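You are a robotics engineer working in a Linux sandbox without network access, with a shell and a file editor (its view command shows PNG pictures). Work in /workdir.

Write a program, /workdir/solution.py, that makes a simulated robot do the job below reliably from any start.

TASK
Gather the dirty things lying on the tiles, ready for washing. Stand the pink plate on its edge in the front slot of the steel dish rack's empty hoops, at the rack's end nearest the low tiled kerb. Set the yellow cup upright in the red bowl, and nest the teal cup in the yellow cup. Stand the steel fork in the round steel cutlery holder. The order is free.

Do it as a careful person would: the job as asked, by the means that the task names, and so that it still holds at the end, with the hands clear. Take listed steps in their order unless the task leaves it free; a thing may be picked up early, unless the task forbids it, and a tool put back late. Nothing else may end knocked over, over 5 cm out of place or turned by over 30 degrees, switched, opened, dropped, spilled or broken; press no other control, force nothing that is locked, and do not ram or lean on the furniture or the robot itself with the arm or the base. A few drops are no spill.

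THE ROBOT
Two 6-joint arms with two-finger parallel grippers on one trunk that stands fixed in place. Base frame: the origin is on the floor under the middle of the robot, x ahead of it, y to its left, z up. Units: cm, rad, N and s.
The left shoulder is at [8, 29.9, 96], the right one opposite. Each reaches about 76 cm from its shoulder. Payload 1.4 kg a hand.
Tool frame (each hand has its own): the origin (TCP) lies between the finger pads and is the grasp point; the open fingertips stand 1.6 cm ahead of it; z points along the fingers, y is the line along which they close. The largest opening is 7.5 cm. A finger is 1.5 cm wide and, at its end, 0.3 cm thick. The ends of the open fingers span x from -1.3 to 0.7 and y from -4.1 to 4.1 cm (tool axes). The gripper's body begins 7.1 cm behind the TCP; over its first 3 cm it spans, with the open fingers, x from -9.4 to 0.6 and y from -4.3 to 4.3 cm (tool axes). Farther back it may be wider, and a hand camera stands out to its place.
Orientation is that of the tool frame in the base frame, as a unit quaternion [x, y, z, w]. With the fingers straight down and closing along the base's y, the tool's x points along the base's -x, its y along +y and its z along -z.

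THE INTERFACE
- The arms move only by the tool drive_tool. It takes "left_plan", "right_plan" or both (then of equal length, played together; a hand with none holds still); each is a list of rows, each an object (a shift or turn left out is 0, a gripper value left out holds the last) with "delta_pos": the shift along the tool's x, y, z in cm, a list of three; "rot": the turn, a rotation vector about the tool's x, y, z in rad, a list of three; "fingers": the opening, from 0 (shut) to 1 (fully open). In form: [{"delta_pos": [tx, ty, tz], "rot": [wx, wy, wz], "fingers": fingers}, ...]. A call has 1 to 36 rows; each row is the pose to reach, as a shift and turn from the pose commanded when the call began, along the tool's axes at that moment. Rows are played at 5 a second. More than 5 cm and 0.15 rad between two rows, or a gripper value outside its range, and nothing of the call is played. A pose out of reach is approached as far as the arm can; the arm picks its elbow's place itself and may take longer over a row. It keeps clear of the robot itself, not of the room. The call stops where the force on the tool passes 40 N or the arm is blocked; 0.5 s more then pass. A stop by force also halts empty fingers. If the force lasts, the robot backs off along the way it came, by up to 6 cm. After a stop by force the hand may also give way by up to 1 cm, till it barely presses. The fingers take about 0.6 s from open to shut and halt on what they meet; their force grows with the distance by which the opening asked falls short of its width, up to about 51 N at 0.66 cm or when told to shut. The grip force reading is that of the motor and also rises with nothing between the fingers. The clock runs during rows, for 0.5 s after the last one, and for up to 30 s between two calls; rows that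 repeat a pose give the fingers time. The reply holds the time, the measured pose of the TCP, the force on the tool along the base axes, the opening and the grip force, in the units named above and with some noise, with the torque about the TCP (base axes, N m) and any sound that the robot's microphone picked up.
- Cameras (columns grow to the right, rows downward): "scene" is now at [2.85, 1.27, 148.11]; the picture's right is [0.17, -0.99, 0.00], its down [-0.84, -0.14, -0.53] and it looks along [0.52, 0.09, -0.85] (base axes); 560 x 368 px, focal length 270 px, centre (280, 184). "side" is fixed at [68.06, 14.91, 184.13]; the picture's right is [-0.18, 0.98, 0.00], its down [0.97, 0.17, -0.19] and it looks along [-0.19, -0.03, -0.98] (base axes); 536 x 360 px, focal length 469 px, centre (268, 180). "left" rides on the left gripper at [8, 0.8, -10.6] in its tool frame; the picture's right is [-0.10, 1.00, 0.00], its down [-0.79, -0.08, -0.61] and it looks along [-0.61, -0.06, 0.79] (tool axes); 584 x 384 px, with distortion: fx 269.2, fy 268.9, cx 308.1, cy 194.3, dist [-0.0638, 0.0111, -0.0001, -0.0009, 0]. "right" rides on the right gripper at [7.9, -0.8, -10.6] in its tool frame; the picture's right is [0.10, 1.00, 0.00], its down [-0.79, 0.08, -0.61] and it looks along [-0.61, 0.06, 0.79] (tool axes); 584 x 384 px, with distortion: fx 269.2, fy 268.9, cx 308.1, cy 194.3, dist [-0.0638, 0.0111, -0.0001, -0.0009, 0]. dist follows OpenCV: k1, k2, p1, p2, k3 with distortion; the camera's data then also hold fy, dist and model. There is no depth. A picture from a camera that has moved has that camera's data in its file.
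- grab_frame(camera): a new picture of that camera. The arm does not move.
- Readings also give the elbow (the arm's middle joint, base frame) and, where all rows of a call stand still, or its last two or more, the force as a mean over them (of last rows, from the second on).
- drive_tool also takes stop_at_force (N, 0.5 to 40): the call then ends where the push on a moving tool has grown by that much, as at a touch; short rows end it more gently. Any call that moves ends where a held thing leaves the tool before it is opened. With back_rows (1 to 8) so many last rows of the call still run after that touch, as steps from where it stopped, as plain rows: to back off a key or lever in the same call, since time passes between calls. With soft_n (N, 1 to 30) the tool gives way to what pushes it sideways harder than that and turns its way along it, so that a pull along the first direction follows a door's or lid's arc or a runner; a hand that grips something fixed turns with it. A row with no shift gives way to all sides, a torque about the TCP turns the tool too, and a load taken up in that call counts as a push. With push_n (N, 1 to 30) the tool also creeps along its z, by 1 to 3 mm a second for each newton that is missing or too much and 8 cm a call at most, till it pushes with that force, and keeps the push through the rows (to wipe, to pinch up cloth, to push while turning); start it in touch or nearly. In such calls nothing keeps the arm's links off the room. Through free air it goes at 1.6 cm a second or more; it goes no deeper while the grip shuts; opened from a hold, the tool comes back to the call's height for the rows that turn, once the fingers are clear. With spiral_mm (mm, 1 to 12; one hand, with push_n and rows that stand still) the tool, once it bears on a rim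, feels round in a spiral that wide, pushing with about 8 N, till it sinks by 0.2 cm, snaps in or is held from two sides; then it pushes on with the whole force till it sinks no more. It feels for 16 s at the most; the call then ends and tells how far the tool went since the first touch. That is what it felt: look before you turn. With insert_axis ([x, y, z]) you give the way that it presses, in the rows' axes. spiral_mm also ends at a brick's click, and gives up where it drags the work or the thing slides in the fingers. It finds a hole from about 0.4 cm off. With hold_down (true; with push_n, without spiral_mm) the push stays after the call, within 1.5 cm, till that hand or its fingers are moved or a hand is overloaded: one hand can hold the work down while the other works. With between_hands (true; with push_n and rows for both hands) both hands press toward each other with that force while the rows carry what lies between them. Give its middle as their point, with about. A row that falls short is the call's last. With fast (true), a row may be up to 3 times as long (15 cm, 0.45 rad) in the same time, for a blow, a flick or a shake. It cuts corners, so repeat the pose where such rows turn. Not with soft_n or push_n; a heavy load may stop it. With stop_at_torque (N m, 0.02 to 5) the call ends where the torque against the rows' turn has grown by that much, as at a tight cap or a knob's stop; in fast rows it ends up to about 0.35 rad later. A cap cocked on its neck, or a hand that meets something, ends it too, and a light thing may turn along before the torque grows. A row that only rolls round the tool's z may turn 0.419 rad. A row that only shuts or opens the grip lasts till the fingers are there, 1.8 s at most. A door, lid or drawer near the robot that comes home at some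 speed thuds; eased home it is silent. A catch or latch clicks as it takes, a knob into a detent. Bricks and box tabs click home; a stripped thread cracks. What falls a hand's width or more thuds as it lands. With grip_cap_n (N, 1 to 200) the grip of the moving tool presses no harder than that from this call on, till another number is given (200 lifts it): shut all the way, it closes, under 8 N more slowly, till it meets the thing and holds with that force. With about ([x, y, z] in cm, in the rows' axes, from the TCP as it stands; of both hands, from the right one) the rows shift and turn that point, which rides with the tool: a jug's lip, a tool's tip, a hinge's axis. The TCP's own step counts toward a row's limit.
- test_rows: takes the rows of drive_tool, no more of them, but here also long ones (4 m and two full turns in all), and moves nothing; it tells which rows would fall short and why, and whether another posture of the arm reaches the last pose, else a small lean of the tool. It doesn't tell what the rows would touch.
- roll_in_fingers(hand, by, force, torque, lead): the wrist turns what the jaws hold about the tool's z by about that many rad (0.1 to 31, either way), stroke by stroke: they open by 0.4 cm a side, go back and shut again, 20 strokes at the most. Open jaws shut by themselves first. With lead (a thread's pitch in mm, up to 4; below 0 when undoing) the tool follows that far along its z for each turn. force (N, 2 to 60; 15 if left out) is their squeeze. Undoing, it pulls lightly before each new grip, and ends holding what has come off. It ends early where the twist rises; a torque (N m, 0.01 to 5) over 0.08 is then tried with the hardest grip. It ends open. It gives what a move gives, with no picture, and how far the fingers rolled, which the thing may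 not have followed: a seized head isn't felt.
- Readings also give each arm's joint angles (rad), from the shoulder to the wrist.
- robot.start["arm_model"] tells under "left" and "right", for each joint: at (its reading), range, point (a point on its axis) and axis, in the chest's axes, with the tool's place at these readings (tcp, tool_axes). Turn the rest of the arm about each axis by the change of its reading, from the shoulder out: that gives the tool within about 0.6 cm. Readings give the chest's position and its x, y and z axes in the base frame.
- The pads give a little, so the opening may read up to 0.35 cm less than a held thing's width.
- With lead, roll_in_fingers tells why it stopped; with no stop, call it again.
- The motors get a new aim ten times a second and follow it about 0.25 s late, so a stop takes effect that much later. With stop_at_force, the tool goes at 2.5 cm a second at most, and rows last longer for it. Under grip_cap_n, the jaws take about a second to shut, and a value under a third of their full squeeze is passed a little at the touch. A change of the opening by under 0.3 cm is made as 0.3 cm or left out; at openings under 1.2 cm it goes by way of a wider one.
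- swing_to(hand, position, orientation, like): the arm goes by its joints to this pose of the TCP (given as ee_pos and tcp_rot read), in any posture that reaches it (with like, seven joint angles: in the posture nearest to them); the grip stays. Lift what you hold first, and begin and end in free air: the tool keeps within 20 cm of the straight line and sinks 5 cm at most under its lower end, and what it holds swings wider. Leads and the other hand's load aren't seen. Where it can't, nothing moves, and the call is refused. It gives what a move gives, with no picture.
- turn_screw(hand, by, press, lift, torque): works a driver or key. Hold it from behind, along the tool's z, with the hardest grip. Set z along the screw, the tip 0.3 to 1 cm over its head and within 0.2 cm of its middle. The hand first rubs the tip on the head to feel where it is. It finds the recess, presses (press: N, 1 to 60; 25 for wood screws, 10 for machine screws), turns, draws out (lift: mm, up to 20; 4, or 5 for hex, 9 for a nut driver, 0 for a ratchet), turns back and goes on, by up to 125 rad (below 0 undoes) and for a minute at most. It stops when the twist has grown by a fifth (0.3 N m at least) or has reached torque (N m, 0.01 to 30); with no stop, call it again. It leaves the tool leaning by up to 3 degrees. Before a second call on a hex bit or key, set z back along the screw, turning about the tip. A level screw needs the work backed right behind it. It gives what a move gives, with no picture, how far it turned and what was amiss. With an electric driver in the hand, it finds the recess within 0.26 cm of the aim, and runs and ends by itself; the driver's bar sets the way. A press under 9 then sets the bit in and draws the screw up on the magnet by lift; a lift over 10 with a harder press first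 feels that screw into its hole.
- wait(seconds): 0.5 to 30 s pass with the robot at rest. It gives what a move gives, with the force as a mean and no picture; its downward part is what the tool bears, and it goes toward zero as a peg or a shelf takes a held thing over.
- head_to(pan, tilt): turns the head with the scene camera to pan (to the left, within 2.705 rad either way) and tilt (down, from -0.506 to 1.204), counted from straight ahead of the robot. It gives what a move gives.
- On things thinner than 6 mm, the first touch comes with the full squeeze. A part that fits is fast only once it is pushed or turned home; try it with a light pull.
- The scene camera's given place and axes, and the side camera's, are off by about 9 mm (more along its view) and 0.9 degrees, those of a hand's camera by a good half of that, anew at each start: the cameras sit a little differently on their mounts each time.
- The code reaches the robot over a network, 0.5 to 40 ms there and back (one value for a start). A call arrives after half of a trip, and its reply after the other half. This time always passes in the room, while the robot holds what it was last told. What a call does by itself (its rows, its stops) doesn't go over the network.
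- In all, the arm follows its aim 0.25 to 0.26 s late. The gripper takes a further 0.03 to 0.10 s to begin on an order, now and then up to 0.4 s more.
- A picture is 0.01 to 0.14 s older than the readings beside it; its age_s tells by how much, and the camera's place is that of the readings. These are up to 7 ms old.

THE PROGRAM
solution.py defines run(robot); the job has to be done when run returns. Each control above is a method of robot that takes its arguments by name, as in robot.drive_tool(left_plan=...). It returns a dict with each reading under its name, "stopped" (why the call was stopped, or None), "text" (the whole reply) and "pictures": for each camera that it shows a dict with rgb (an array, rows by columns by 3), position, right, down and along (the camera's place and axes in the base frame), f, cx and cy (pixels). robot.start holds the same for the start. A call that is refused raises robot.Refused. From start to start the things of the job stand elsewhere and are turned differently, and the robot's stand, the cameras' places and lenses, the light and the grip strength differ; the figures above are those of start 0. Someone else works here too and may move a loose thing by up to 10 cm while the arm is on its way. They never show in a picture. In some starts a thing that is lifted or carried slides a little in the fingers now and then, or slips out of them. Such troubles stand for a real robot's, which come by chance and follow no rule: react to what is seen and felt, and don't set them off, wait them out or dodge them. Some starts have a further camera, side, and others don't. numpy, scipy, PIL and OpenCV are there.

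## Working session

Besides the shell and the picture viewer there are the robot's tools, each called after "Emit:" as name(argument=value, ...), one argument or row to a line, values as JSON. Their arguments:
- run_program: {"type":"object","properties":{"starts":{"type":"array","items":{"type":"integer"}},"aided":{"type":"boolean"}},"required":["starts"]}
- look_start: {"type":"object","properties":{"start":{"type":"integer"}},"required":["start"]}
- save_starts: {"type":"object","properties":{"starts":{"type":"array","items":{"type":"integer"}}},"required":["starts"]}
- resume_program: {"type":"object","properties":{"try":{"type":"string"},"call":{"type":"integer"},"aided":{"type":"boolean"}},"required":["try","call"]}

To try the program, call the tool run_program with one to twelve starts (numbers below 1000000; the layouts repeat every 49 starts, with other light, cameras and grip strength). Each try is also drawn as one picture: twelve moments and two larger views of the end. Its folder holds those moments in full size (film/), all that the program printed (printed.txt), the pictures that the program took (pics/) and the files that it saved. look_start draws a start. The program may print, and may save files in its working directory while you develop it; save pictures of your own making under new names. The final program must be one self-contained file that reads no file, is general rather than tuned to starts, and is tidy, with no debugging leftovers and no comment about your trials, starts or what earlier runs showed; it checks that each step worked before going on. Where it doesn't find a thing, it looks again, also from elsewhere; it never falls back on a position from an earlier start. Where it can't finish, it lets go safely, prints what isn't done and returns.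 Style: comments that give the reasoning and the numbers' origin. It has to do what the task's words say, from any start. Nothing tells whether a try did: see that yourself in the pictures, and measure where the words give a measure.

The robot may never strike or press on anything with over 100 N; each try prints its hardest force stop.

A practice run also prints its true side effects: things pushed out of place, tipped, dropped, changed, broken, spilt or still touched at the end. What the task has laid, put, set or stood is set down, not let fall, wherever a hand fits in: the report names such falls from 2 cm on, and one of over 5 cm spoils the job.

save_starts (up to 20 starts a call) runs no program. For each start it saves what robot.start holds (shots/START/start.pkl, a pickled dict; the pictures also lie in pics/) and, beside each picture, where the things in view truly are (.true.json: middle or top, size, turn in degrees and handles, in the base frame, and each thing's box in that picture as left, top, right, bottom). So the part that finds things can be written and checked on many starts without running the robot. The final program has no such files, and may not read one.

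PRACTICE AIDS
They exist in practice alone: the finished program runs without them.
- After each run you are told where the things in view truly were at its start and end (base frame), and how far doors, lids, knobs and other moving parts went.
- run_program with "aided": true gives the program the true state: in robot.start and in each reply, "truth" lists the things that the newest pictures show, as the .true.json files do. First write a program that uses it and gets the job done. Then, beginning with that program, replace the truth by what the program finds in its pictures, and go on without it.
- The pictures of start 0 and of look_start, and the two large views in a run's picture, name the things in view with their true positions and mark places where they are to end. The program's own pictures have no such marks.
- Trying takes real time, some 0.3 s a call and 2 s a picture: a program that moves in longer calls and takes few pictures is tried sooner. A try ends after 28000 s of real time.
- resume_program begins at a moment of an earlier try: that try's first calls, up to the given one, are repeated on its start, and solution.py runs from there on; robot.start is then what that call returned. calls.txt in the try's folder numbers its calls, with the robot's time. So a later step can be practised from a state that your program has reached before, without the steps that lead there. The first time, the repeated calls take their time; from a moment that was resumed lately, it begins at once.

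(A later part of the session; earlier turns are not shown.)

Emit:
run_program(
  starts=[83,88,115,34],
  aided=true,
)

```text
start 83: the program ran to its end; ended at 454 s after 229 calls; force stops 0; side effects: none; picture: runs/020_start83/film.png
truly, at the start (base frame, cm): pink plate middle [53.7, -37.0, 76.7], turned 146.0 degrees; left front plate slot top [68.7, -59.9, 84.5], turned -132.0 degrees; yellow cup middle [41.7, -53.1, 79.0], turned -132.0 degrees; dirty bowl top [39.7, -16.6, 76.0], turned 62.0 degrees; teal cup middle [23.5, -50.9, 79.0], turned 147.0 degrees; dirty cup top [41.7, -53.1, 75.6], turned -132.0 degrees; fork middle [9.2, -46.7, 76.1], turned -121.0 degrees; spoon holder top [22.4, -66.5, 75.4], turned 140.0 degrees; red bowl middle [39.7, -16.6, 78.2], turned 62.0 degrees; steel spoon holder middle [22.4, -66.5, 80.8], turned 140.0 degrees
truly, at the end (base frame, cm): pink plate middle [68.6, -60.4, 95.1], turned -141.0 degrees; left front plate slot top [68.7, -59.9, 84.5], turned -132.0 degrees; yellow cup middle [40.6, -15.9, 80.0], turned -144.0 degrees; dirty bowl top [39.7, -16.6, 76.0], turned 62.0 degrees; teal cup middle [40.6, -15.9, 84.9], turned -100.0 degrees; dirty cup top [40.6, -15.9, 76.6], turned -144.0 degrees; fork middle [12.7, -43.3, 76.1], turned -110.0 degrees; spoon holder top [22.4, -66.5, 75.4], turned 140.0 degrees; steel spoon holder middle [22.4, -66.5, 80.8], turned 140.0 degrees; steel wok turner middle [9.0, -85.2, 85.1], turned 160.0 degrees; blue scouring sponge middle [35.9, -72.2, 75.9]; big wash pot middle [-0.1, -82.1, 81.3], turned -145.0 degrees
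truly, parts that move: blue tap lever turns from 0 (shut) to 90 (open) degrees: 0 at the start, 0 to 0 on the way, 0 at the end
fork: the fingers missed the fork
fork: the fingers missed the fork
fork: no arm can take the fork and bring it to its place
fork: no arm can take the fork and bring it to its place
fork: no arm can take the fork and bring it to its place
fork: no arm can take the fork and bring it to its place
fork: no arm can take the fork and bring it to its place
fork: no arm can take the fork and bring it to its place
Not done: fork

start 88: the program ran to its end; ended at 354 s after 188 calls; force stops 0; side effects: none; picture: runs/020_start88/film.png
truly, at the start (base frame, cm): pink plate middle [50.8, 6.3, 76.7], turned -97.0 degrees; left front plate slot top [76.1, -1.2, 84.5], turned -97.0 degrees; yellow cup middle [46.8, -13.5, 79.0], turned -99.0 degrees; dirty bowl top [28.6, 16.3, 76.0], turned 145.0 degrees; teal cup middle [36.1, -8.4, 79.0], turned -107.0 degrees; dirty cup top [46.8, -13.5, 75.6], turned -99.0 degrees; fork middle [20.5, -18.4, 76.1], turned 79.0 degrees; red bowl middle [28.6, 16.3, 78.2], turned 145.0 degrees; steel spoon holder middle [42.3, -26.3, 80.8], turned -8.0 degrees
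truly, at the end (base frame, cm): pink plate middle [77.7, -1.5, 94.5], turned 82.0 degrees; left front plate slot top [76.4, -1.1, 84.5], turned -97.0 degrees; yellow cup middle [28.9, 17.0, 80.0], turned -4.0 degrees; dirty bowl top [28.6, 16.3, 76.0], turned 145.0 degrees; teal cup middle [28.9, 17.0, 84.5], turned -158.0 degrees; dirty cup top [28.9, 17.0, 76.6], turned -4.0 degrees; fork middle [44.1, -27.2, 83.4], turned 136.0 degrees; steel wok turner middle [42.3, -56.6, 85.1], turned -164.0 degrees; big wash pot middle [33.0, -59.3, 81.3], turned -110.0 degrees; steel spoon holder middle [42.4, -26.3, 80.8], turned -7.0 degrees; red bowl middle [28.6, 16.3, 78.2], turned 145.0 degrees; white soap tub middle [29.3, -88.5, 107.6], turned 11.0 degrees
pink plate: the pink plate is not where it was
pink plate: the plate does not go down between the hoops
All four things are in their places.

start 115: the program ran to its end; ended at 270 s after 138 calls; force stops 0; side effects: none; picture: runs/020_start115/film.png
truly, at the start (base frame, cm): pink plate middle [45.5, 28.6, 76.7], turned -46.0 degrees; left front plate slot top [71.6, 44.0, 84.5], turned -46.0 degrees; yellow cup middle [58.0, 15.6, 79.0], turned -59.0 degrees; dirty bowl top [29.8, 13.3, 76.0], turned 38.0 degrees; teal cup middle [50.4, 8.7, 79.0], turned -134.0 degrees; dirty cup top [58.0, 15.6, 75.6], turned -59.0 degrees; fork middle [55.1, -12.3, 76.1], turned -75.0 degrees; spoon holder top [71.3, 1.8, 75.4], turned 138.0 degrees; plaster chip middle [28.6, 81.8, 75.1], turned 24.0 degrees
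truly, at the end (base frame, cm): pink plate middle [72.2, 43.9, 95.1], turned -52.0 degrees; left front plate slot top [71.6, 44.0, 84.5], turned -46.0 degrees; yellow cup middle [29.7, 13.5, 80.0], turned -157.0 degrees; dirty bowl top [29.8, 13.3, 76.0], turned 38.0 degrees; teal cup middle [29.7, 13.5, 84.9], turned -139.0 degrees; dirty cup top [29.7, 13.5, 76.6], turned -157.0 degrees; fork middle [73.1, 1.4, 83.3], turned 157.0 degrees; spoon holder top [71.4, 1.9, 75.4], turned 138.0 degrees
fork: the fork is not where it was
All four things are in their places.

start 34: the program ran to its end; ended at 259 s after 142 calls; force stops 0; side effects: none; picture: runs/020_start34/film.png
truly, at the start (base frame, cm): pink plate middle [53.7, -37.0, 76.7], turned 146.0 degrees; left front plate slot top [68.7, -59.9, 84.5], turned -132.0 degrees; yellow cup middle [41.7, -53.1, 79.0], turned -132.0 degrees; dirty bowl top [39.7, -16.6, 76.0], turned 62.0 degrees; teal cup middle [23.5, -50.9, 79.0], turned 147.0 degrees; dirty cup top [41.7, -53.1, 75.6], turned -132.0 degrees; fork middle [9.2, -46.7, 76.1], turned -121.0 degrees; spoon holder top [22.4, -66.5, 75.4], turned 140.0 degrees; red bowl middle [39.7, -16.6, 78.2], turned 62.0 degrees; steel spoon holder middle [22.4, -66.5, 80.8], turned 140.0 degrees
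truly, at the end (base frame, cm): pink plate middle [69.5, -60.8, 94.4], turned -121.0 degrees; left front plate slot top [68.7, -59.9, 84.5], turned -132.0 degrees; yellow cup middle [39.8, -16.9, 80.0], turned -140.0 degrees; dirty bowl top [39.7, -16.6, 76.0], turned 62.0 degrees; teal cup middle [39.8, -16.9, 84.9], turned -157.0 degrees; dirty cup top [39.8, -16.9, 76.6], turned -140.0 degrees; fork middle [11.1, -45.2, 76.1], turned -118.0 degrees; spoon holder top [22.4, -66.5, 75.4], turned 140.0 degrees; steel spoon holder middle [22.4, -66.5, 80.8], turned 140.0 degrees; steel wok turner middle [9.0, -85.2, 85.1], turned 160.0 degrees; blue scouring sponge middle [35.9, -72.2, 75.9]; big wash pot middle [-0.1, -82.1, 81.3], turned -145.0 degrees
truly, parts that move: blue tap lever turns from 0 (shut) to 90 (open) degrees: 0 at the start, 0 to 0 on the way, 0 at the end
fork: the fingers missed the fork
Not done: fork
```

```bash
cd /workdir; cat /tmp/bash_jobs.1000/c09e0d3b6647/{stdout,stderr,rc} 2>&1 | cut -c1-220; pgrep -af t_fland; ls -la solution.py runs/020_start34/; grep -c sweep_fork solution.py runs/020_start*/log.txt
```

```text
cat: /tmp/bash_jobs.1000/c09e0d3b6647/rc: No such file or directory
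-rw-r--r-- 1 agent agent 97145 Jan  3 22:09 solution.py

runs/020_start34/:
total 28660
drwxr-xr-x  4 agent agent     4096 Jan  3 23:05 .
drwxr-xr-x 65 agent agent     4096 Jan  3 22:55 ..
-rw-r--r--  1 agent agent     3099 Jan  1  1970 calls.txt
drwxr-xr-x  2 agent agent     4096 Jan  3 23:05 film
-rw-r--r--  1 agent agent  1795676 Jan  1  1970 film.png
-rw-r--r--  1 agent agent    16975 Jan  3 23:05 log.txt
drwxr-xr-x  2 agent agent     4096 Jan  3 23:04 pics
-rw-r--r--  1 agent agent       49 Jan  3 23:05 printed.txt
-rw-r--r--  1 agent agent    97145 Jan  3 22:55 solution.py
-rw-r--r--  1 agent agent 27397691 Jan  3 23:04 views.pkl
solution.py:0
runs/020_start115/log.txt:0
runs/020_start34/log.txt:0
runs/020_start83/log.txt:0
runs/020_start88/log.txt:0
```

```bash
cd /workdir && n=$(grep -n ">rack_plate" runs/020_start88/log.txt | sed -n 2p | cut -d: -f1); tail -n +$n runs/020_start88/log.txt | grep -v "bowl (\|cup (\|fork (\|holder (" | cut -c1-175 | head -110
```

```text
>rack_plate
>draw_plate  
   t=133.7 right 24 rows at [-35.5   -1.33  84.76] err [-0.38 -0.34  0.22] 0.8 deg F [-8.1 -7.6 -0.6] gap 0.0 41.2 slack 0.46  
  look 19 right sd 0.16
>refit  pink plate
     -> [-34.89  -0.69  75.15] -1
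   t=135.1 right 4 rows at [-34.83  -0.49  81.13] err [0.29 0.51 0.59] 0.7 deg F [ 0.4 -0.2  2. ] gap 0.0 41.1 slack 0.47  
   t=135.8 right 1 rows at [-35.11  -1.04  80.24] err [ 0.01 -0.05 -0.31] 0.3 deg F [1.5 0.7 2.4] gap 0.0 40.8 slack 0.49  
   t=136.6 right 1 rows at [-35.29  -1.04  80.25] err [-0.17 -0.04 -0.29] 0.4 deg F [ 3.3  2.4 -0.5] gap 0.0 40.8 slack 0.49  
   t=137.3 right 1 rows at [-35.26  -1.02  80.37] err [-0.14 -0.02 -0.17] 0.5 deg F [-6.3 -4.6 -0.3] gap 0.0 40.1 slack 0.48  
   t=138.4 right 3 rows at [-34.95  -0.84  78.25] err [0.17 0.16 0.7 ] 0.8 deg F [0.8 0.7 1.6] gap 0.0 41.2 slack 0.50  
   t=139.2 right 1 rows at [-35.18  -0.92  77.45] err [-0.06  0.08 -0.09] 0.3 deg F [-1.6 -1.1  1.6] gap 0.0 40.8 slack 0.50  
   t=142.9 right 16 rows at [-24.89  -6.92  77.45] err [-0.16  0.07 -0.09] 0.3 deg F [-7.9 -2.6  1. ] gap 0.0 41.0 slack 0.33  
   t=144.4 right 5 rows at [-25.06  -7.24  81.86] err [-0.17 -0.32 -1.6 ] 1.6 deg F [ 0.6 -0.1 -1.9] gap 0.0 41.0 slack 0.25  
>survey
   t=149.6 right 23 rows at [-48.66 -49.53 102.41] err [ 0.55 -0.18  0.17] 1.2 deg F [ 3.2 -0.6  2.4] gap 0.0 40.7 slack 0.09  
      TRUE pink plate [-30.86  -1.01  76.7 ] tilt 0 yaw -89 [75.0, 78.5] 
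  overview 20
     pink plate ([-30.3, -3.0, 75.1], -1, 0) 
>rack_plate
>reach_for left pink plate 
   t=157.5 left 34 rows at [-42.89 -10.36  83.54] err [ 0.16 -0.13  0.34] 0.8 deg F [ 0.7 -2.7 -0.1] gap 2.98 0.1 slack 0.41  
  look 21 left sd 0.14
>refit  pink plate
     -> [-30.65  -2.91  75.54] -1
   t=158.7 left 3 rows at [-41.9   -9.43  80.4 ] err [ 0.15 -0.14  0.12] 0.8 deg F [-0.4  0.4  3.1] gap 2.98 0.0 slack 0.47  
   t=160.7 left 7 rows at [-37.97  -6.94  77.96] err [0.03 0.08 0.05] 0.2 deg F [-0.9 -1.7  1.7] gap 2.98 0.1 slack 0.47  
   t=161.8 fingers 0 -> 0.59 52.7 [-37.97  -6.98  77.93] F [-0.8 -0.5  1.1]  
>lift left pink plate 
   t=163.3 left 5 rows at [-38.21  -6.52  81.39] err [-0.24  0.46 -1.54] 2.0 deg F [ 0.  -2.7 -2.7] gap 0.59 52.8 slack 0.47  
>look_in_hand left
      TRUE pink plate [-31.14  -0.33  80.1 ] tilt 1 yaw -89 [78.1, 82.1]   IN HAND est-true [ 0.27 -2.05  0.66] est tilt 2
  look 22 left sd 0.16
     held [1.03 1.04 8.37] [ 0.06  0.87 -0.49] [-0.   -0.49 -0.87]
   t=170.6 left 28 rows at [-10.89   0.83 112.84] err [ 0.05 -0.07  0.43] 0.8 deg F [-8.9  4.4 -4.9] gap 0.24 53.3 slack 0.27  
>look_in_hand left
      TRUE pink plate [ -3.07   1.57 107.2 ] tilt 139 yaw 102 [96.6, 117.7]   IN HAND est-true [-2.15 -2.01  0.1 ] est tilt 126
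  look 23 left sd 0.21
     held [ 1.56 -0.26  8.55] [-0.06  0.97 -0.22] [-0.   -0.22 -0.98]
   t=172.4 left 6 rows at [-11.71   1.36 111.75] err [0.36 0.22 0.04] 1.0 deg F [-1.   0.4 -0.3] gap 0.24 53.1 slack 0.21  
   t=173.2 left 1 rows at [-12.13   1.11 111.68] err [-0.06 -0.03 -0.04] 0.4 deg F [-3.   2.5 -2.4] gap 0.24 53.2 slack 0.20  
   t=174.9 left 6 rows at [-10.81   0.86 106.21] err [ 0.09 -0.28 -1.  ] 1.5 deg F [-1.   0.1 -0.4] gap 0.24 53.0 slack 0.21  
   t=175.8 left 2 rows at [-10.79   0.95 106.54] err [ 0.11 -0.19 -0.67] 0.2 deg F [11.5 -6.6  3.4] gap 0.24 53.4 slack 0.21  
   t=176.6 left 1 rows at [-10.91   1.25 106.75] err [-0.01  0.11 -0.47] 0.5 deg F [ 4.8 -4.3 -0.1] gap 0.24 53.4 slack 0.21  
   t=177.3 left 1 rows at [-10.86   1.23 107.35] err [0.04 0.09 0.14] 0.1 deg F [-1.4  0.4 -2.9] gap 0.24 52.7 slack 0.21  
   t=179.0 left 6 rows at [-10.27   1.03 104.56] err [-0.54 -0.11  1.85] 0.7 deg F [ 0.5 -0.6  1.2] gap 0.24 52.6 slack 0.21  
   t=180.2 left 3 rows at [ -9.89   0.86 103.68] err [-0.16 -0.28  0.97] 0.9 deg F [-5.4  2.2  4.2] gap 0.24 52.8 slack 0.22  
   t=181.1 left 2 rows at [ -9.87   0.93 103.66] err [-0.14 -0.21  0.94] 0.8 deg F [-5.7  2.3  5.6] gap 0.24 53.2 slack 0.22  
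   t=182.0 left 2 rows at [ -9.85   0.95 103.57] err [-0.12 -0.18  0.85] 0.8 deg F [-5.2  0.2  6.9] gap 0.24 53.0 slack 0.22  
   t=183.6 left 5 rows at [ -9.58   1.05 103.17] err [-0.5  -0.09  3.26] 1.5 deg F [-14.2   4.2  14.4] gap 0.24 52.7 slack 0.23  
!rack_plate: the plate does not go down between the hoops
PRINT pink plate: the plate does not go down between the hoops
>recover
   t=185.1 left 5 rows at [ -9.18   1.   104.11] err [ 0.4  -0.05 -4.07] 2.4 deg F [-6.  -0.4  4.2] gap 0.24 52.8 slack 0.23  
   t=193.9 left 33 rows at [-37.97  -6.96  81.47] err [-0.01  0.02 -0.46] 0.9 deg F [ 1.6 -4.9 -1.2] gap 0.22 53.6 slack 0.46  
   t=195.4 left 5 rows at [-37.76  -6.86  79.87] err [0.21 0.12 2.24] 4.2 deg F [-0.9  3.7  3.9] gap 0.24 53.6 slack 0.40  
>let_go left 
   t=196.6 fingers 2.74 -> 2.74 0.0 [-38.21  -6.94  78.04] F [-0.8  4.5  1.8]  
>back_out left
   t=198.1 left 5 rows at [-42.71  -9.48  80.71] err [ 0.18  0.09 -0.02] 0.7 deg F [-0.5  5.2  0.9] gap 2.74 0.0 slack 0.46  
>back_out left
   t=199.6 left 5 rows at [-46.22 -11.56  82.93] err [ 1.14  0.54 -0.51] 0.5 deg F [0.6 6.4 1.3] gap 2.74 0.0 slack 0.28  ["left hand out of reach, approached as far as the ar
   t=200.3 left 2 rows at [-46.22 -11.56  82.93] err [ 1.14  0.54 -0.51] 0.5 deg F [0.5 6.9 1.3] gap 2.74 0.0 slack 0.28  ["left hand out of reach, approached as far as the ar
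   t=201.1 left 2 rows at [-46.22 -11.56  82.93] err [ 1.14  0.54 -0.51] 0.5 deg F [-0.3  5.7  1.8] gap 2.74 0.0 slack 0.28  ["left hand out of reach, approached as far as the
   t=201.8 left 2 rows at [-46.22 -11.56  82.93] err [ 1.14  0.54 -0.51] 0.5 deg F [0.2 5.  1.5] gap 2.74 0.1 slack 0.28  ["left hand out of reach, approached as far as the ar
>let_go right 
   t=203.0 fingers 2.5 -> 2.5 0.1 [-48.68 -49.54 102.43] F [ 2.1 -1.5  1. ]  
>survey
   t=210.3 left 34 rows at [-69.3   42.24 102.13] err [-0.33  0.09 -0.03] 1.0 deg F [4.  3.7 2.5] gap 2.74 0.0 slack 0.09  
      TRUE pink plate [-29.96   1.62  76.7 ] tilt 0 yaw -77 [75.0, 78.5] 
  overview 24
>look_at  
   t=217.3 left 28 rows at [-33.53   7.47  98.33] err [ 0.    0.32 -0.11] 0.2 deg F [-1.9  0.8 -0.2] gap 2.74 0.0 slack 0.42  
  look 25 left sd 0.11
   t=225.7 left 28 rows at [-68.99  42.18 102.11] err [-0.    0.07 -0.06] 0.2 deg F [1.4 1.6 1.3] gap 2.74 0.1 slack 0.09  
     pink plate ([-29.2, -0.4, 75.0], 1, 0) 
>stand_fork
>move_fork   
   t=230.0 right 13 rows at [-43.42 -16.05  88.02] err [-0.03 -0.16  0.55] 0.4 deg F [ 2.1 -0.6  2. ] gap 2.5 0.1 slack 0.63  
  look 26 right sd 0.16
>reach_for right fork 
   t=232.2 right 8 rows at [-52.53 -17.37  83.4 ] err [ 0.22  0.03 -0.25] 0.8 deg F [-0.7 -1.6  0.8] gap 6.0 0.0 slack 0.35  
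  look 27 right sd 0.16
>refit  fork
     -> [-53.1  -22.62  75.  ] 88
   t=233.7 right 4 rows at [-52.98 -15.54  79.31] err [-0.23 -0.06  0.06] 0.5 deg F [ 0.9 -0.8  3. ] gap 6.0 0.2 slack 0.33  
   t=235.4 right 5 rows at [-52.88 -15.37  76.81] err [-0.13  0.11  0.76] 1.0 deg F [-4.5 -6.5 17. ] gap 5.97 0.0 slack 0.33  
   t=239.2 fingers 0 -> 0.95 24.3 [-52.8  -15.03  76.76] F [ 0.6 -2.1 10.3]  
>lift right fork 
   t=240.7 right 5 rows at [-53.26 -15.48  80.46] err [-0.45 -0.45 -1.29] 1.8 deg F [ 0.9 -0.7 -2.5] gap 0.59 27.1 slack 0.33  
   t=247.0 right 27 rows at [-44.04 -28.71  81.13] err [-0.04  0.4   0.48] 0.5 deg F [ 1.1  2.  -1.9] gap 0.54 24.0 slack 0.74  
   t=248.8 right 6 rows at [-43.29 -28.59  76.98] err [0.71 0.52 0.64] 1.8 deg F [-1.4  1.5  6.3] gap 0.56 24.4 slack 0.84  
   t=249.7 right 2 rows at [-43.33 -28.64  77.02] err [0.67 0.47 0.67] 1.3 deg F [-2.9  2.  11.5] gap 0.56 25.1 slack 0.84  
>let_go right 
   t=250.8 fingers 2.79 -> 2.75 0.1 [-43.09 -28.75  76.8 ] F [-1.2  1.2 10.7]  
>back_out right
   t=252.4 right 5 rows at [-44.39 -28.28  81.29] err [-1.07 -1.05 -1.31] 4.1 deg F [ 0.7 -2.1 -3.6] gap 2.75 0.1 slack 0.68  
   t=253.3 right 2 rows at [-43.42 -27.21  82.51] err [-0.1   0.03 -0.09] 0.9 deg F [ 3.8  1.9 -2.6] gap 2.75 0.2 slack 0.68  
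>survey
   t=258.1 right 21 rows at [-49.06 -49.32 101.91] err [-0.03  0.04 -0.24] 0.7 deg F [ 3.  -0.8  1.1] gap 2.75 0.1 slack 0.10  
      TRUE fork [-40.39 -19.15  75.9 ] tilt 99 yaw -116 [74.0, 77.8] 
  overview 28
>look_at  
   t=261.2 right 11 rows at [-50.65 -26.3   97.33] err [0.08 0.11 0.45] 0.3 deg F [1.2 0.2 1.1] gap 2.75 0.1 slack 0.38  
  look 29 right sd 0.13
   t=265.1 right 11 rows at [-49.09 -49.38 102.02] err [-0.05 -0.03 -0.12] 0.9 deg F [ 0.5  0.8 -1.5] gap 2.75 0.0 slack 0.10  
     pink plate ([-29.3, -0.4, 75.0], 1, 0) 
>stand_fork
>reach_for right fork 
   t=270.3 right 20 rows at [-40.78 -23.38  84.05] err [-0.22 -0.1   0.38] 0.5 deg F [-4.9 -4.8  1.1] gap 2.36 0.0 slack 0.50  
```

```bash
kill -- -4219 2>/dev/null; sleep 1; ps aux | grep python | head; cat /tmp/bash_jobs.1000/c09e0d3b6647/stdout | tail -30; cd /workdir; ls; wc -l src/*.py
```

```text
agent     4222  0.0  0.0      0     0 ?        Z    22:44   0:00 [python3.13] <defunct>
agent     4223 95.2  0.0      0     0 ?        Z    22:44  36:17 [python3.13] <defunct>
agent     4224 94.8  0.0      0     0 ?        Z    22:44  36:10 [python3.13] <defunct>
agent     4496  0.0  0.0   4320  2652 ?        S    23:22   0:00 grep python
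a.png
b.png
dev
dump.py
m0.png
m1.png
m2.png
m3.png
pics
runs
shots
solution.py
src
src_v14
src_v17
src_v19
start0
t.py
t2.py
  207 src/p1_geometry.py
  186 src/p2_room.py
  164 src/p3_things.py
  193 src/p3b_steel.py
   68 src/p4_space.py
  229 src/p5_arm.py
  286 src/p6_job.py
  600 src/p7_steps.py
 1933 total
```

```bash
cd /workdir; cat src/p1_geometry.py src/p2_room.py
```

```text
import copy
import itertools
import math

import cv2
import numpy as np
from scipy.ndimage import gaussian_filter1d, map_coordinates
from scipy.optimize import least_squares
from scipy.sparse.csgraph import dijkstra
from scipy.spatial.transform import Rotation


class Trouble(Exception):
    """A step did not work out; the message says what was seen or felt."""


# --------------------------------------------------------------------------------------------
# Geometry. Poses are 4 x 4 matrices, lengths are in cm.
# --------------------------------------------------------------------------------------------
DEG = math.pi / 180
UP = np.array([0.0, 0.0, 1.0])


def unit(v):
    return np.asarray(v, float) / np.linalg.norm(v)


def shift(x=0.0, y=0.0, z=0.0):
    pose = np.eye(4)
    pose[:3, 3] = x, y, z
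    return pose


def turn(axis, angle):
    """Turn about x (0), y (1) or z (2)."""
    pose = np.eye(4)
    a, b = (axis + 1) % 3, (axis + 2) % 3
    pose[a, a] = pose[b, b] = math.cos(angle)
    pose[b, a] = math.sin(angle)
    pose[a, b] = -pose[b, a]
    return pose


def twist(six):
    """The pose made of a shift and a rotation vector."""
    pose = shift(*six[:3])
    pose[:3, :3] = cv2.Rodrigues(np.array(six[3:], float))[0]
    return pose


def untwist(pose):
    return np.r_[pose[:3, 3], Rotation.from_matrix(pose[:3, :3]).as_rotvec()]


def inverse(pose):
    back = np.eye(4)
    back[:3, :3] = pose[:3, :3].T
    back[:3, 3] = -pose[:3, :3].T @ pose[:3, 3]
    return back


def carry(pose, points):
    return np.asarray(points, float) @ pose[:3, :3].T + pose[:3, 3]


def apart(a, b):
    """Distance and angle between two poses."""
    cosine = (np.sum(a[:3, :3] * b[:3, :3]) - 1) / 2
    return np.linalg.norm(a[:3, 3] - b[:3, 3]), math.acos(min(1.0, max(-1.0, cosine)))


def nudge(pose, pivot, six):
    """A pose shifted and turned along the room's axes, about a point in its own frame."""
    middle = carry(pose, pivot)
    return shift(*middle) @ twist(six) @ shift(*-middle) @ pose


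def between(a, b, count):
    """Evenly spaced poses after a, up to b."""
    step = untwist(inverse(a) @ b)
    return [a @ twist(step * (k + 1) / count) for k in range(count)]


def circle(radius, z=0.0, count=48):
    angles = np.arange(count) * 2 * math.pi / count
    return np.column_stack([radius * np.cos(angles), radius * np.sin(angles), np.full(count, z)])


def jacobian(function, x, step=1e-4):
    at_x = function(x)
    return np.column_stack([(function(x + step * e) - at_x) / step for e in np.eye(len(x))])


# --------------------------------------------------------------------------------------------
# Arm kinematics, in closed form from the axes in robot.start["arm_model"]: a turning base,
# three parallel joints, a sideways joint and a roll. The left arm counts three joints the
# other way round.
# --------------------------------------------------------------------------------------------
UPPER_ARM, FOREARM, WRIST_LINK, FOREARM_KINK = 26.4, 25.225, 7.4, 0.2405
WRIST_IN_TOOL = np.array([-4.4, 0.0, -16.63])
JOINT_LOW = np.array([-2.583, -1.536, 0.035, -1.536, 0.035, -2.059])
JOINT_HIGH = np.array([3.019, 2.059, 3.054, 1.536, 3.107, 2.059])
FINGERS_DOWN = np.diag([-1.0, 1.0, -1.0, 1.0])
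FULL_GAP = 7.5


def links(side, q):
    """Poses of upper arm, forearm, wrist link and tool in the base frame; side is 1 for left."""
    upper = shift(6, 30 * side, 96) @ turn(2, -side * q[0]) @ shift(2) @ turn(1, q[1])
    fore = upper @ shift(z=UPPER_ARM) @ turn(1, q[2])
    wrist = (fore @ turn(1, -FOREARM_KINK) @ shift(z=FOREARM)
             @ turn(1, q[3] + FOREARM_KINK - math.pi) @ shift(z=-WRIST_LINK))
    tool = (wrist @ turn(0, side * (q[4] - math.pi / 2)) @ turn(2, side * q[5])
            @ FINGERS_DOWN @ shift(*-WRIST_IN_TOOL))
    return upper, fore, wrist, tool


def forward(side, q):
    return links(side, q)[3]


def backward(side, tool):
    """Joint angles for a tool pose, elbow up, or None if it is too far away."""
    x, y, z = carry(tool, WRIST_IN_TOOL) - (6, 30 * side, 96)
    yaw = math.atan2(y, x)
    local = turn(2, -yaw) @ tool @ FINGERS_DOWN
    pitch = math.atan2(local[0, 2], local[2, 2])
    sideways = math.asin(min(1.0, max(-1.0, -local[1, 2])))
    roll = math.atan2(local[1, 0], local[1, 1])
    out = math.hypot(x, y) - 2 + WRIST_LINK * math.sin(pitch)
    up = z + WRIST_LINK * math.cos(pitch)
    cosine = (out ** 2 + up ** 2 - UPPER_ARM ** 2 - FOREARM ** 2) / (2 * UPPER_ARM * FOREARM)
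    if abs(cosine) > 1:
        return None
    bend = math.acos(cosine)
    lift = math.atan2(out, up) - math.atan2(FOREARM * math.sin(bend), UPPER_ARM + FOREARM * cosine)
    elbow = bend + FOREARM_KINK
    return np.array([-side * yaw, lift, elbow, pitch + math.pi - lift - elbow,
                     math.pi / 2 + side * sideways, side * roll])


def slack(q):
    """How far (rad) a posture stays from the joints' ends and from a fully stretched elbow."""
    if q is None:
        return -1.0
    return min((q - JOINT_LOW).min(), (JOINT_HIGH - q).min(), (q[2] - FOREARM_KINK) / 2)


# --------------------------------------------------------------------------------------------
# Pictures
# --------------------------------------------------------------------------------------------
class View:
    """A picture together with its camera's pose."""

    def __init__(self, picture):
        self.rgb = picture["rgb"]
        u, _, v = np.linalg.svd(np.column_stack([picture[k] for k in ("right", "down", "along")]))
        self.pose = shift(*picture["position"])
        self.pose[:3, :3] = u @ v
        self.focal = np.array([picture["f"], picture.get("fy", picture["f"])], float)
        self.centre = np.array([picture["cx"], picture["cy"]], float)
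        self.distortion = np.array(picture.get("dist", [0] * 5), float)
        # Logarithmic grey makes contrasts the same under any exposure.
        self.grey = np.log(cv2.cvtColor(self.rgb, cv2.COLOR_RGB2GRAY).astype(np.float32) + 12)
        self.hsv = cv2.split(cv2.cvtColor(self.rgb.astype(np.float32), cv2.COLOR_RGB2HSV))

    def at(self, pose):
        other = copy.copy(self)
        other.pose = pose
        return other

    def project(self, points):
        """Pixels of points; those behind or far beside the camera land outside the picture."""
        local = (np.asarray(points, float) - self.pose[:3, 3]) @ self.pose[:3, :3]
        depth = np.maximum(local[..., 2], 1e-3)
        x, y = local[..., 0] / depth, local[..., 1] / depth
        k1, k2, p1, p2, k3 = self.distortion
        r2 = np.minimum(x * x + y * y, 2.5)
        gain = 1 + r2 * (k1 + r2 * (k2 + r2 * k3))
        bent = np.stack([x * gain + 2 * p1 * x * y + p2 * (r2 + 2 * x * x),
                         y * gain + 2 * p2 * x * y + p1 * (r2 + 2 * y * y)], -1)
        return np.where(local[..., 2:] > 1, bent * self.focal + self.centre, -999.0)

    def rays(self, pixels):
        (fx, fy), (cx, cy) = self.focal, self.centre
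        lens = np.array([[fx, 0, cx], [0, fy, cy], [0, 0, 1]])
        flat = cv2.undistortPoints(np.array(pixels, float).reshape(-1, 1, 2), lens, self.distortion)
        return np.column_stack([flat[:, 0], np.ones(len(flat))]) @ self.pose[:3, :3].T

    def on_level(self, pixels, z):
        rays, eye = self.rays(pixels), self.pose[:3, 3]
        return eye + rays * ((z - eye[2]) / rays[:, 2:])

    def sample(self, image, points):
        """Values of a float image where the points appear, NaN outside it."""
        return lookup(image, self.project(points))


def grid(xs, ys, z):
    return np.stack([*np.meshgrid(xs, ys, indexing="ij"), np.full((len(xs), len(ys)), z)], -1)


def lookup(image, pixels):
    flat = pixels.reshape(-1, 2).astype(np.float32)
    padded = np.resize(flat, (-(-len(flat) // 1024), 1024, 2))   # remap wants a modest 2-D map
    values = cv2.remap(image, padded, None, cv2.INTER_LINEAR, borderValue=(np.nan,) * 4)
    return values.reshape(-1, *image.shape[2:])[:len(flat)].reshape(pixels.shape[:-1] + image.shape[2:])


# --------------------------------------------------------------------------------------------
# The washing place. The room frame has its origin on the floor under the plate's slot, x into
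# the rack, y toward the kerb and z up. The fixtures' shapes are given in this frame; where the
# frame lies is found in the pictures. Sizes are triangulated from camera views.
# --------------------------------------------------------------------------------------------
TILES = 75.0                                   # height of the counter
COUNTER_EDGE = -58.0
# Tile joints as (axis they are constant in, that coordinate, from, to).
TILE_JOINTS = [(0, -43.3, -58, 21), (0, -23.3, -58, 21), (1, 4.65, -56, -9),
               (1, -15.35, -56, -9), (1, -35.35, -56, -9), (1, -55.35, -56, -9)]
RAIL_TOP = 88.6                                # the rails that carry the hoops and the plate
HOOP_X = [-2.9, 3.0, 8.4, 13.3, 19.0, 24.4]    # the slot lies between the first two
HOOP_HALF_WIDTH, HOOP_RISE = 8.4, 5.8
FAR_HOOPS = (2.1, -52.0, 0.0)                  # the same hoops again, at the rack's other end


def hoop(x, angles):
    return np.column_stack([np.full(len(angles), x), HOOP_HALF_WIDTH * np.sin(angles),
                            RAIL_TOP + HOOP_RISE * np.cos(angles)])


def joint_marks(view, reach):
    """Finds the dark tile joints within reach (cm) of where the view expects them.

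    Returns the marks' rays in the camera's frame, their axes and their true coordinates.
    """
    across = np.arange(-reach - 0.7, reach + 0.71, 0.1)
    along = np.linspace(-1.4, 1.4, 9)
    marks = []
    for axis, place, first, last in TILE_JOINTS:
        stations = np.arange(first, last, 2.5)
        points = np.full((len(stations), len(along), len(across), 3), TILES)
        points[..., axis] = place + across
        points[..., 1 - axis] = (stations[:, None] + along)[..., None]
        grey = view.sample(view.grey, points)
        depth = np.nan_to_num(np.minimum(grey[..., :-14], grey[..., 14:]) - grey[..., 7:-7], nan=-1)
        # The tiles' dots are dark too, but only a joint is dark all along a station.
        depth = gaussian_filter1d(np.sort(depth, 1)[:, 2:6].mean(1), 1.0, axis=1)
        for profile, station in zip(depth, stations):
            k = profile.argmax()
            if profile[k] > 0.09 and 0 < k < len(profile) - 1:
                weight = np.clip(profile - 0.4 * profile[k], 0, None)
                weight[np.abs(np.arange(len(profile)) - k) > 4] = 0
                point = np.full(3, TILES)
                point[axis], point[1 - axis] = place + np.average(across[7:-7], weights=weight), station
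                marks.append((*point, axis, place))
    marks = np.reshape(marks, (-1, 5))
    return carry(inverse(view.pose), marks[:, :3]), marks[:, 3].astype(int), marks[:, 4]


def register(view, prior, guess=np.zeros(6)):
    """Corrects a camera pose of known uncertainty until the tile joints fit.

    Returns the correction (a twist in the camera's frame), its covariance and how many marks
    agree within a millimetre, counted for the direction of joints that has fewer.
    """
    x, stiffness = np.array(guess, float), np.linalg.inv(prior)
    for reach, scales in ((3.0, (1.0, 0.4)), (1.2, (0.3, 0.12)), (0.6, (0.07,))):
        rays, axes, places = joint_marks(view.at(view.pose @ twist(x)), reach)
        if len(rays) < 8:
            return np.zeros(6), prior, 0

        def misses(x):
            pose = view.pose @ twist(x)
            d = rays @ pose[:3, :3].T
            return pose[axes, 3] + d[np.arange(len(d)), axes] * (TILES - pose[2, 3]) / d[:, 2] - places

        for scale in np.repeat(scales, 5):     # ever less weight for marks that do not fit
            miss, slope = misses(x), jacobian(misses, x)
            weighted = slope.T / (1 + (miss / scale) ** 2) ** 2 / 0.1 ** 2
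            information = weighted @ slope + stiffness
            x = x - np.linalg.solve(information, weighted @ miss + stiffness @ x)
    return x, np.linalg.inv(information), np.bincount(axes[np.abs(misses(x)) < 0.1], minlength=2).min()


def tile_matches(view):
    """Poses of the base in the room frame at which the tile joints fit a view in the base frame."""
    steps = np.arange(-75, 75, 0.25)
    middle = shift(50)                         # the middle of the arms' working space
    plan = np.nan_to_num(view.sample(view.grey, carry(middle, grid(steps, steps, TILES))))
    pattern = np.zeros((2, 121, 121), np.float32)            # 1 cm a cell, origin in the middle
    for axis, place, first, last in TILE_JOINTS:
        pattern[axis, 60 + round(place), 60 + first:60 + last] = 1
    found = []
    for degrees in np.arange(-80, 81, 1.5):    # the robot faces the counter, more or less
        spin = cv2.getRotationMatrix2D((len(steps) / 2,) * 2, -degrees, 1)
        turned, score = cv2.warpAffine(plan, spin, plan.shape), 0
        for axis, image in enumerate((turned, turned.T)):
            smooth = cv2.blur(image, (13, 1))
            before, behind = np.roll(smooth, 3, 0), np.roll(smooth, -3, 0)
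            depth = np.minimum(before, behind) - smooth - np.abs(before - behind) / 2
            lines = cv2.dilate(np.clip(depth - 0.04, 0, 0.12), np.ones((7, 1)))[::4, ::4]
            match = cv2.filter2D(lines, -1, pattern[axis], borderType=cv2.BORDER_CONSTANT)
            score = score + (match.T if axis else match)
        for i, j in np.argwhere(score == cv2.dilate(score, np.ones((9, 9)))):
            found.append((score[i, j], degrees, steps[4 * i], steps[4 * j]))
    return [inverse(middle @ turn(2, degrees * DEG) @ shift(x, y))
            for _, degrees, x, y in sorted(found, reverse=True)[:30]]


def rack_match(view, slop):
    """How well bright wires show where the empty hoops should be, give or take slop (cm)."""
    wires = np.vstack([hoop(x, np.linspace(-0.9, 0.9, 11)) for x in HOOP_X])
    wires = np.vstack([wires, wires + FAR_HOOPS])
    tries = np.array(list(itertools.product(np.arange(-slop, slop + 0.01, 0.4), [-slop, 0, slop], [0])))
    points = wires + tries[:, None]
    wire, before, behind = (view.sample(view.grey, points + (dx, 0, 0)) for dx in (0, -2, 2))
    return np.clip(np.nan_to_num(wire - np.maximum(before, behind)), -0.1, 0.4).mean(1).max()


def scene_prior(pose):
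    """Uncertainty of the scene camera's pose: its mount (0.9 cm, 0.9 degrees) and the stand."""
    def with_stand(x):
        return untwist(inverse(pose) @ shift(x[0], x[1]) @ turn(2, x[2]) @ pose)

    slope = jacobian(with_stand, np.zeros(3)) * (3.0, 3.0, 3 * DEG)
    return slope @ slope.T + np.diag([0.9] * 3 + [0.9 * DEG] * 3) ** 2


def locate_room(view):
    """Returns the scene camera's pose in the room frame and how well the rack matched.

    The tile joints repeat, so several frames fit them; the hoops pick the right one.
    """
    candidates = [view.at(base @ view.pose) for base in tile_matches(view)]
    best = (None, 0.0)
    for placed in sorted(candidates, key=lambda c: -rack_match(c, 2.0))[:8]:
        x, _, agreeing = register(placed, scene_prior(placed.pose))
        match = rack_match(placed.at(placed.pose @ twist(x)), 0.8) * min(1, agreeing / 18)
        if match > best[1]:
            best = (placed.pose @ twist(x), match)
    return best


# --------------------------------------------------------------------------------------------
# The fingers as the hand camera sees them
# --------------------------------------------------------------------------------------------
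# Corners of a finger's outline in the tool frame, y counted outward from the pad.
FINGER_OUTLINE = np.array([[0.42, 3.23, -6.9], [0.37, 0.9, -1.0], [0.42, 0.37, 1.68],
                           [0.31, 0.11, 1.70], [-0.87, 0.05, 1.42], [-4.83, 0.29, -2.82]])


def fit_hand_camera(view, gap):
    """The camera's true pose in the tool frame, from the outline of the open fingers.

    The mount is off by about 5 mm, too much for a thin fork. The view is in the tool frame.
    """
    pieces = list(zip(FINGER_OUTLINE, FINGER_OUTLINE[1:], (10, 10, 2, 4, 12)))
    points = np.vstack([a + np.outer((np.arange(n) + 0.5) / n, b - a) for a, b, n in pieces])
    ways = np.vstack([np.tile(unit(b - a), (n, 1)) for a, b, n in pieces])
    half, mirror = len(points), np.array([1, -1, 1])
    points = points + (0, gap / 2, 0)
    points, ways = np.vstack([points, points * mirror]), np.vstack([ways, -ways * mirror])
    bright = cv2.GaussianBlur(np.log(view.rgb.astype(np.float32).max(2) + 12), (0, 0), 0.8)

    def value(pixels):
        return map_coordinates(bright, [pixels[..., 1], pixels[..., 0]], order=1, mode="nearest")

    def seen(x, points=points):
        return view.at(view.pose @ twist(x)).project(points)

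    def outward(x):
        way = seen(x, points + 0.01 * ways) - seen(x)
        return np.column_stack([-way[:, 1], way[:, 0]]) / np.linalg.norm(way, axis=1)[:, None]

    # First slide each dark outline over the picture, then settle on the edges themselves.
    x = np.zeros(6)
    pixels, normals = seen(x), outward(x)
    slides = np.array(list(itertools.product(range(-36, 37), repeat=2)), float)
    for finger in (slice(0, half), slice(half, None)):
        slid = pixels[finger] + slides[:, None]
        contrast = value(slid + 3 * normals[finger]) - value(slid - 3 * normals[finger])
        pixels[finger] = slid[np.clip(contrast, -0.3, 0.5).mean(1).argmax()]
    x[:3] = least_squares(lambda t: (seen(np.r_[t, 0, 0, 0]) - pixels).ravel(), x[:3]).x
    steps = np.arange(-4, 4.1, 0.25)[:, None, None]
    for _ in range(3):
        normals = outward(x)
        near = seen(x) + steps * normals
        rise = np.exp(value(near + 0.7 * normals)) - np.exp(value(near - 0.7 * normals))
        edges = near[rise.argmax(0), np.arange(len(points))]
        clear = value(edges + 2.5 * normals) - value(edges - 2.5 * normals) > 0.3
        x = least_squares(lambda x: np.r_[((seen(x) - edges) * normals).sum(1) * clear,
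                                          x[:3] / 0.5, x[3:] / 0.006], x, loss="soft_l1").x
    return view.pose @ twist(x), clear.mean()
```

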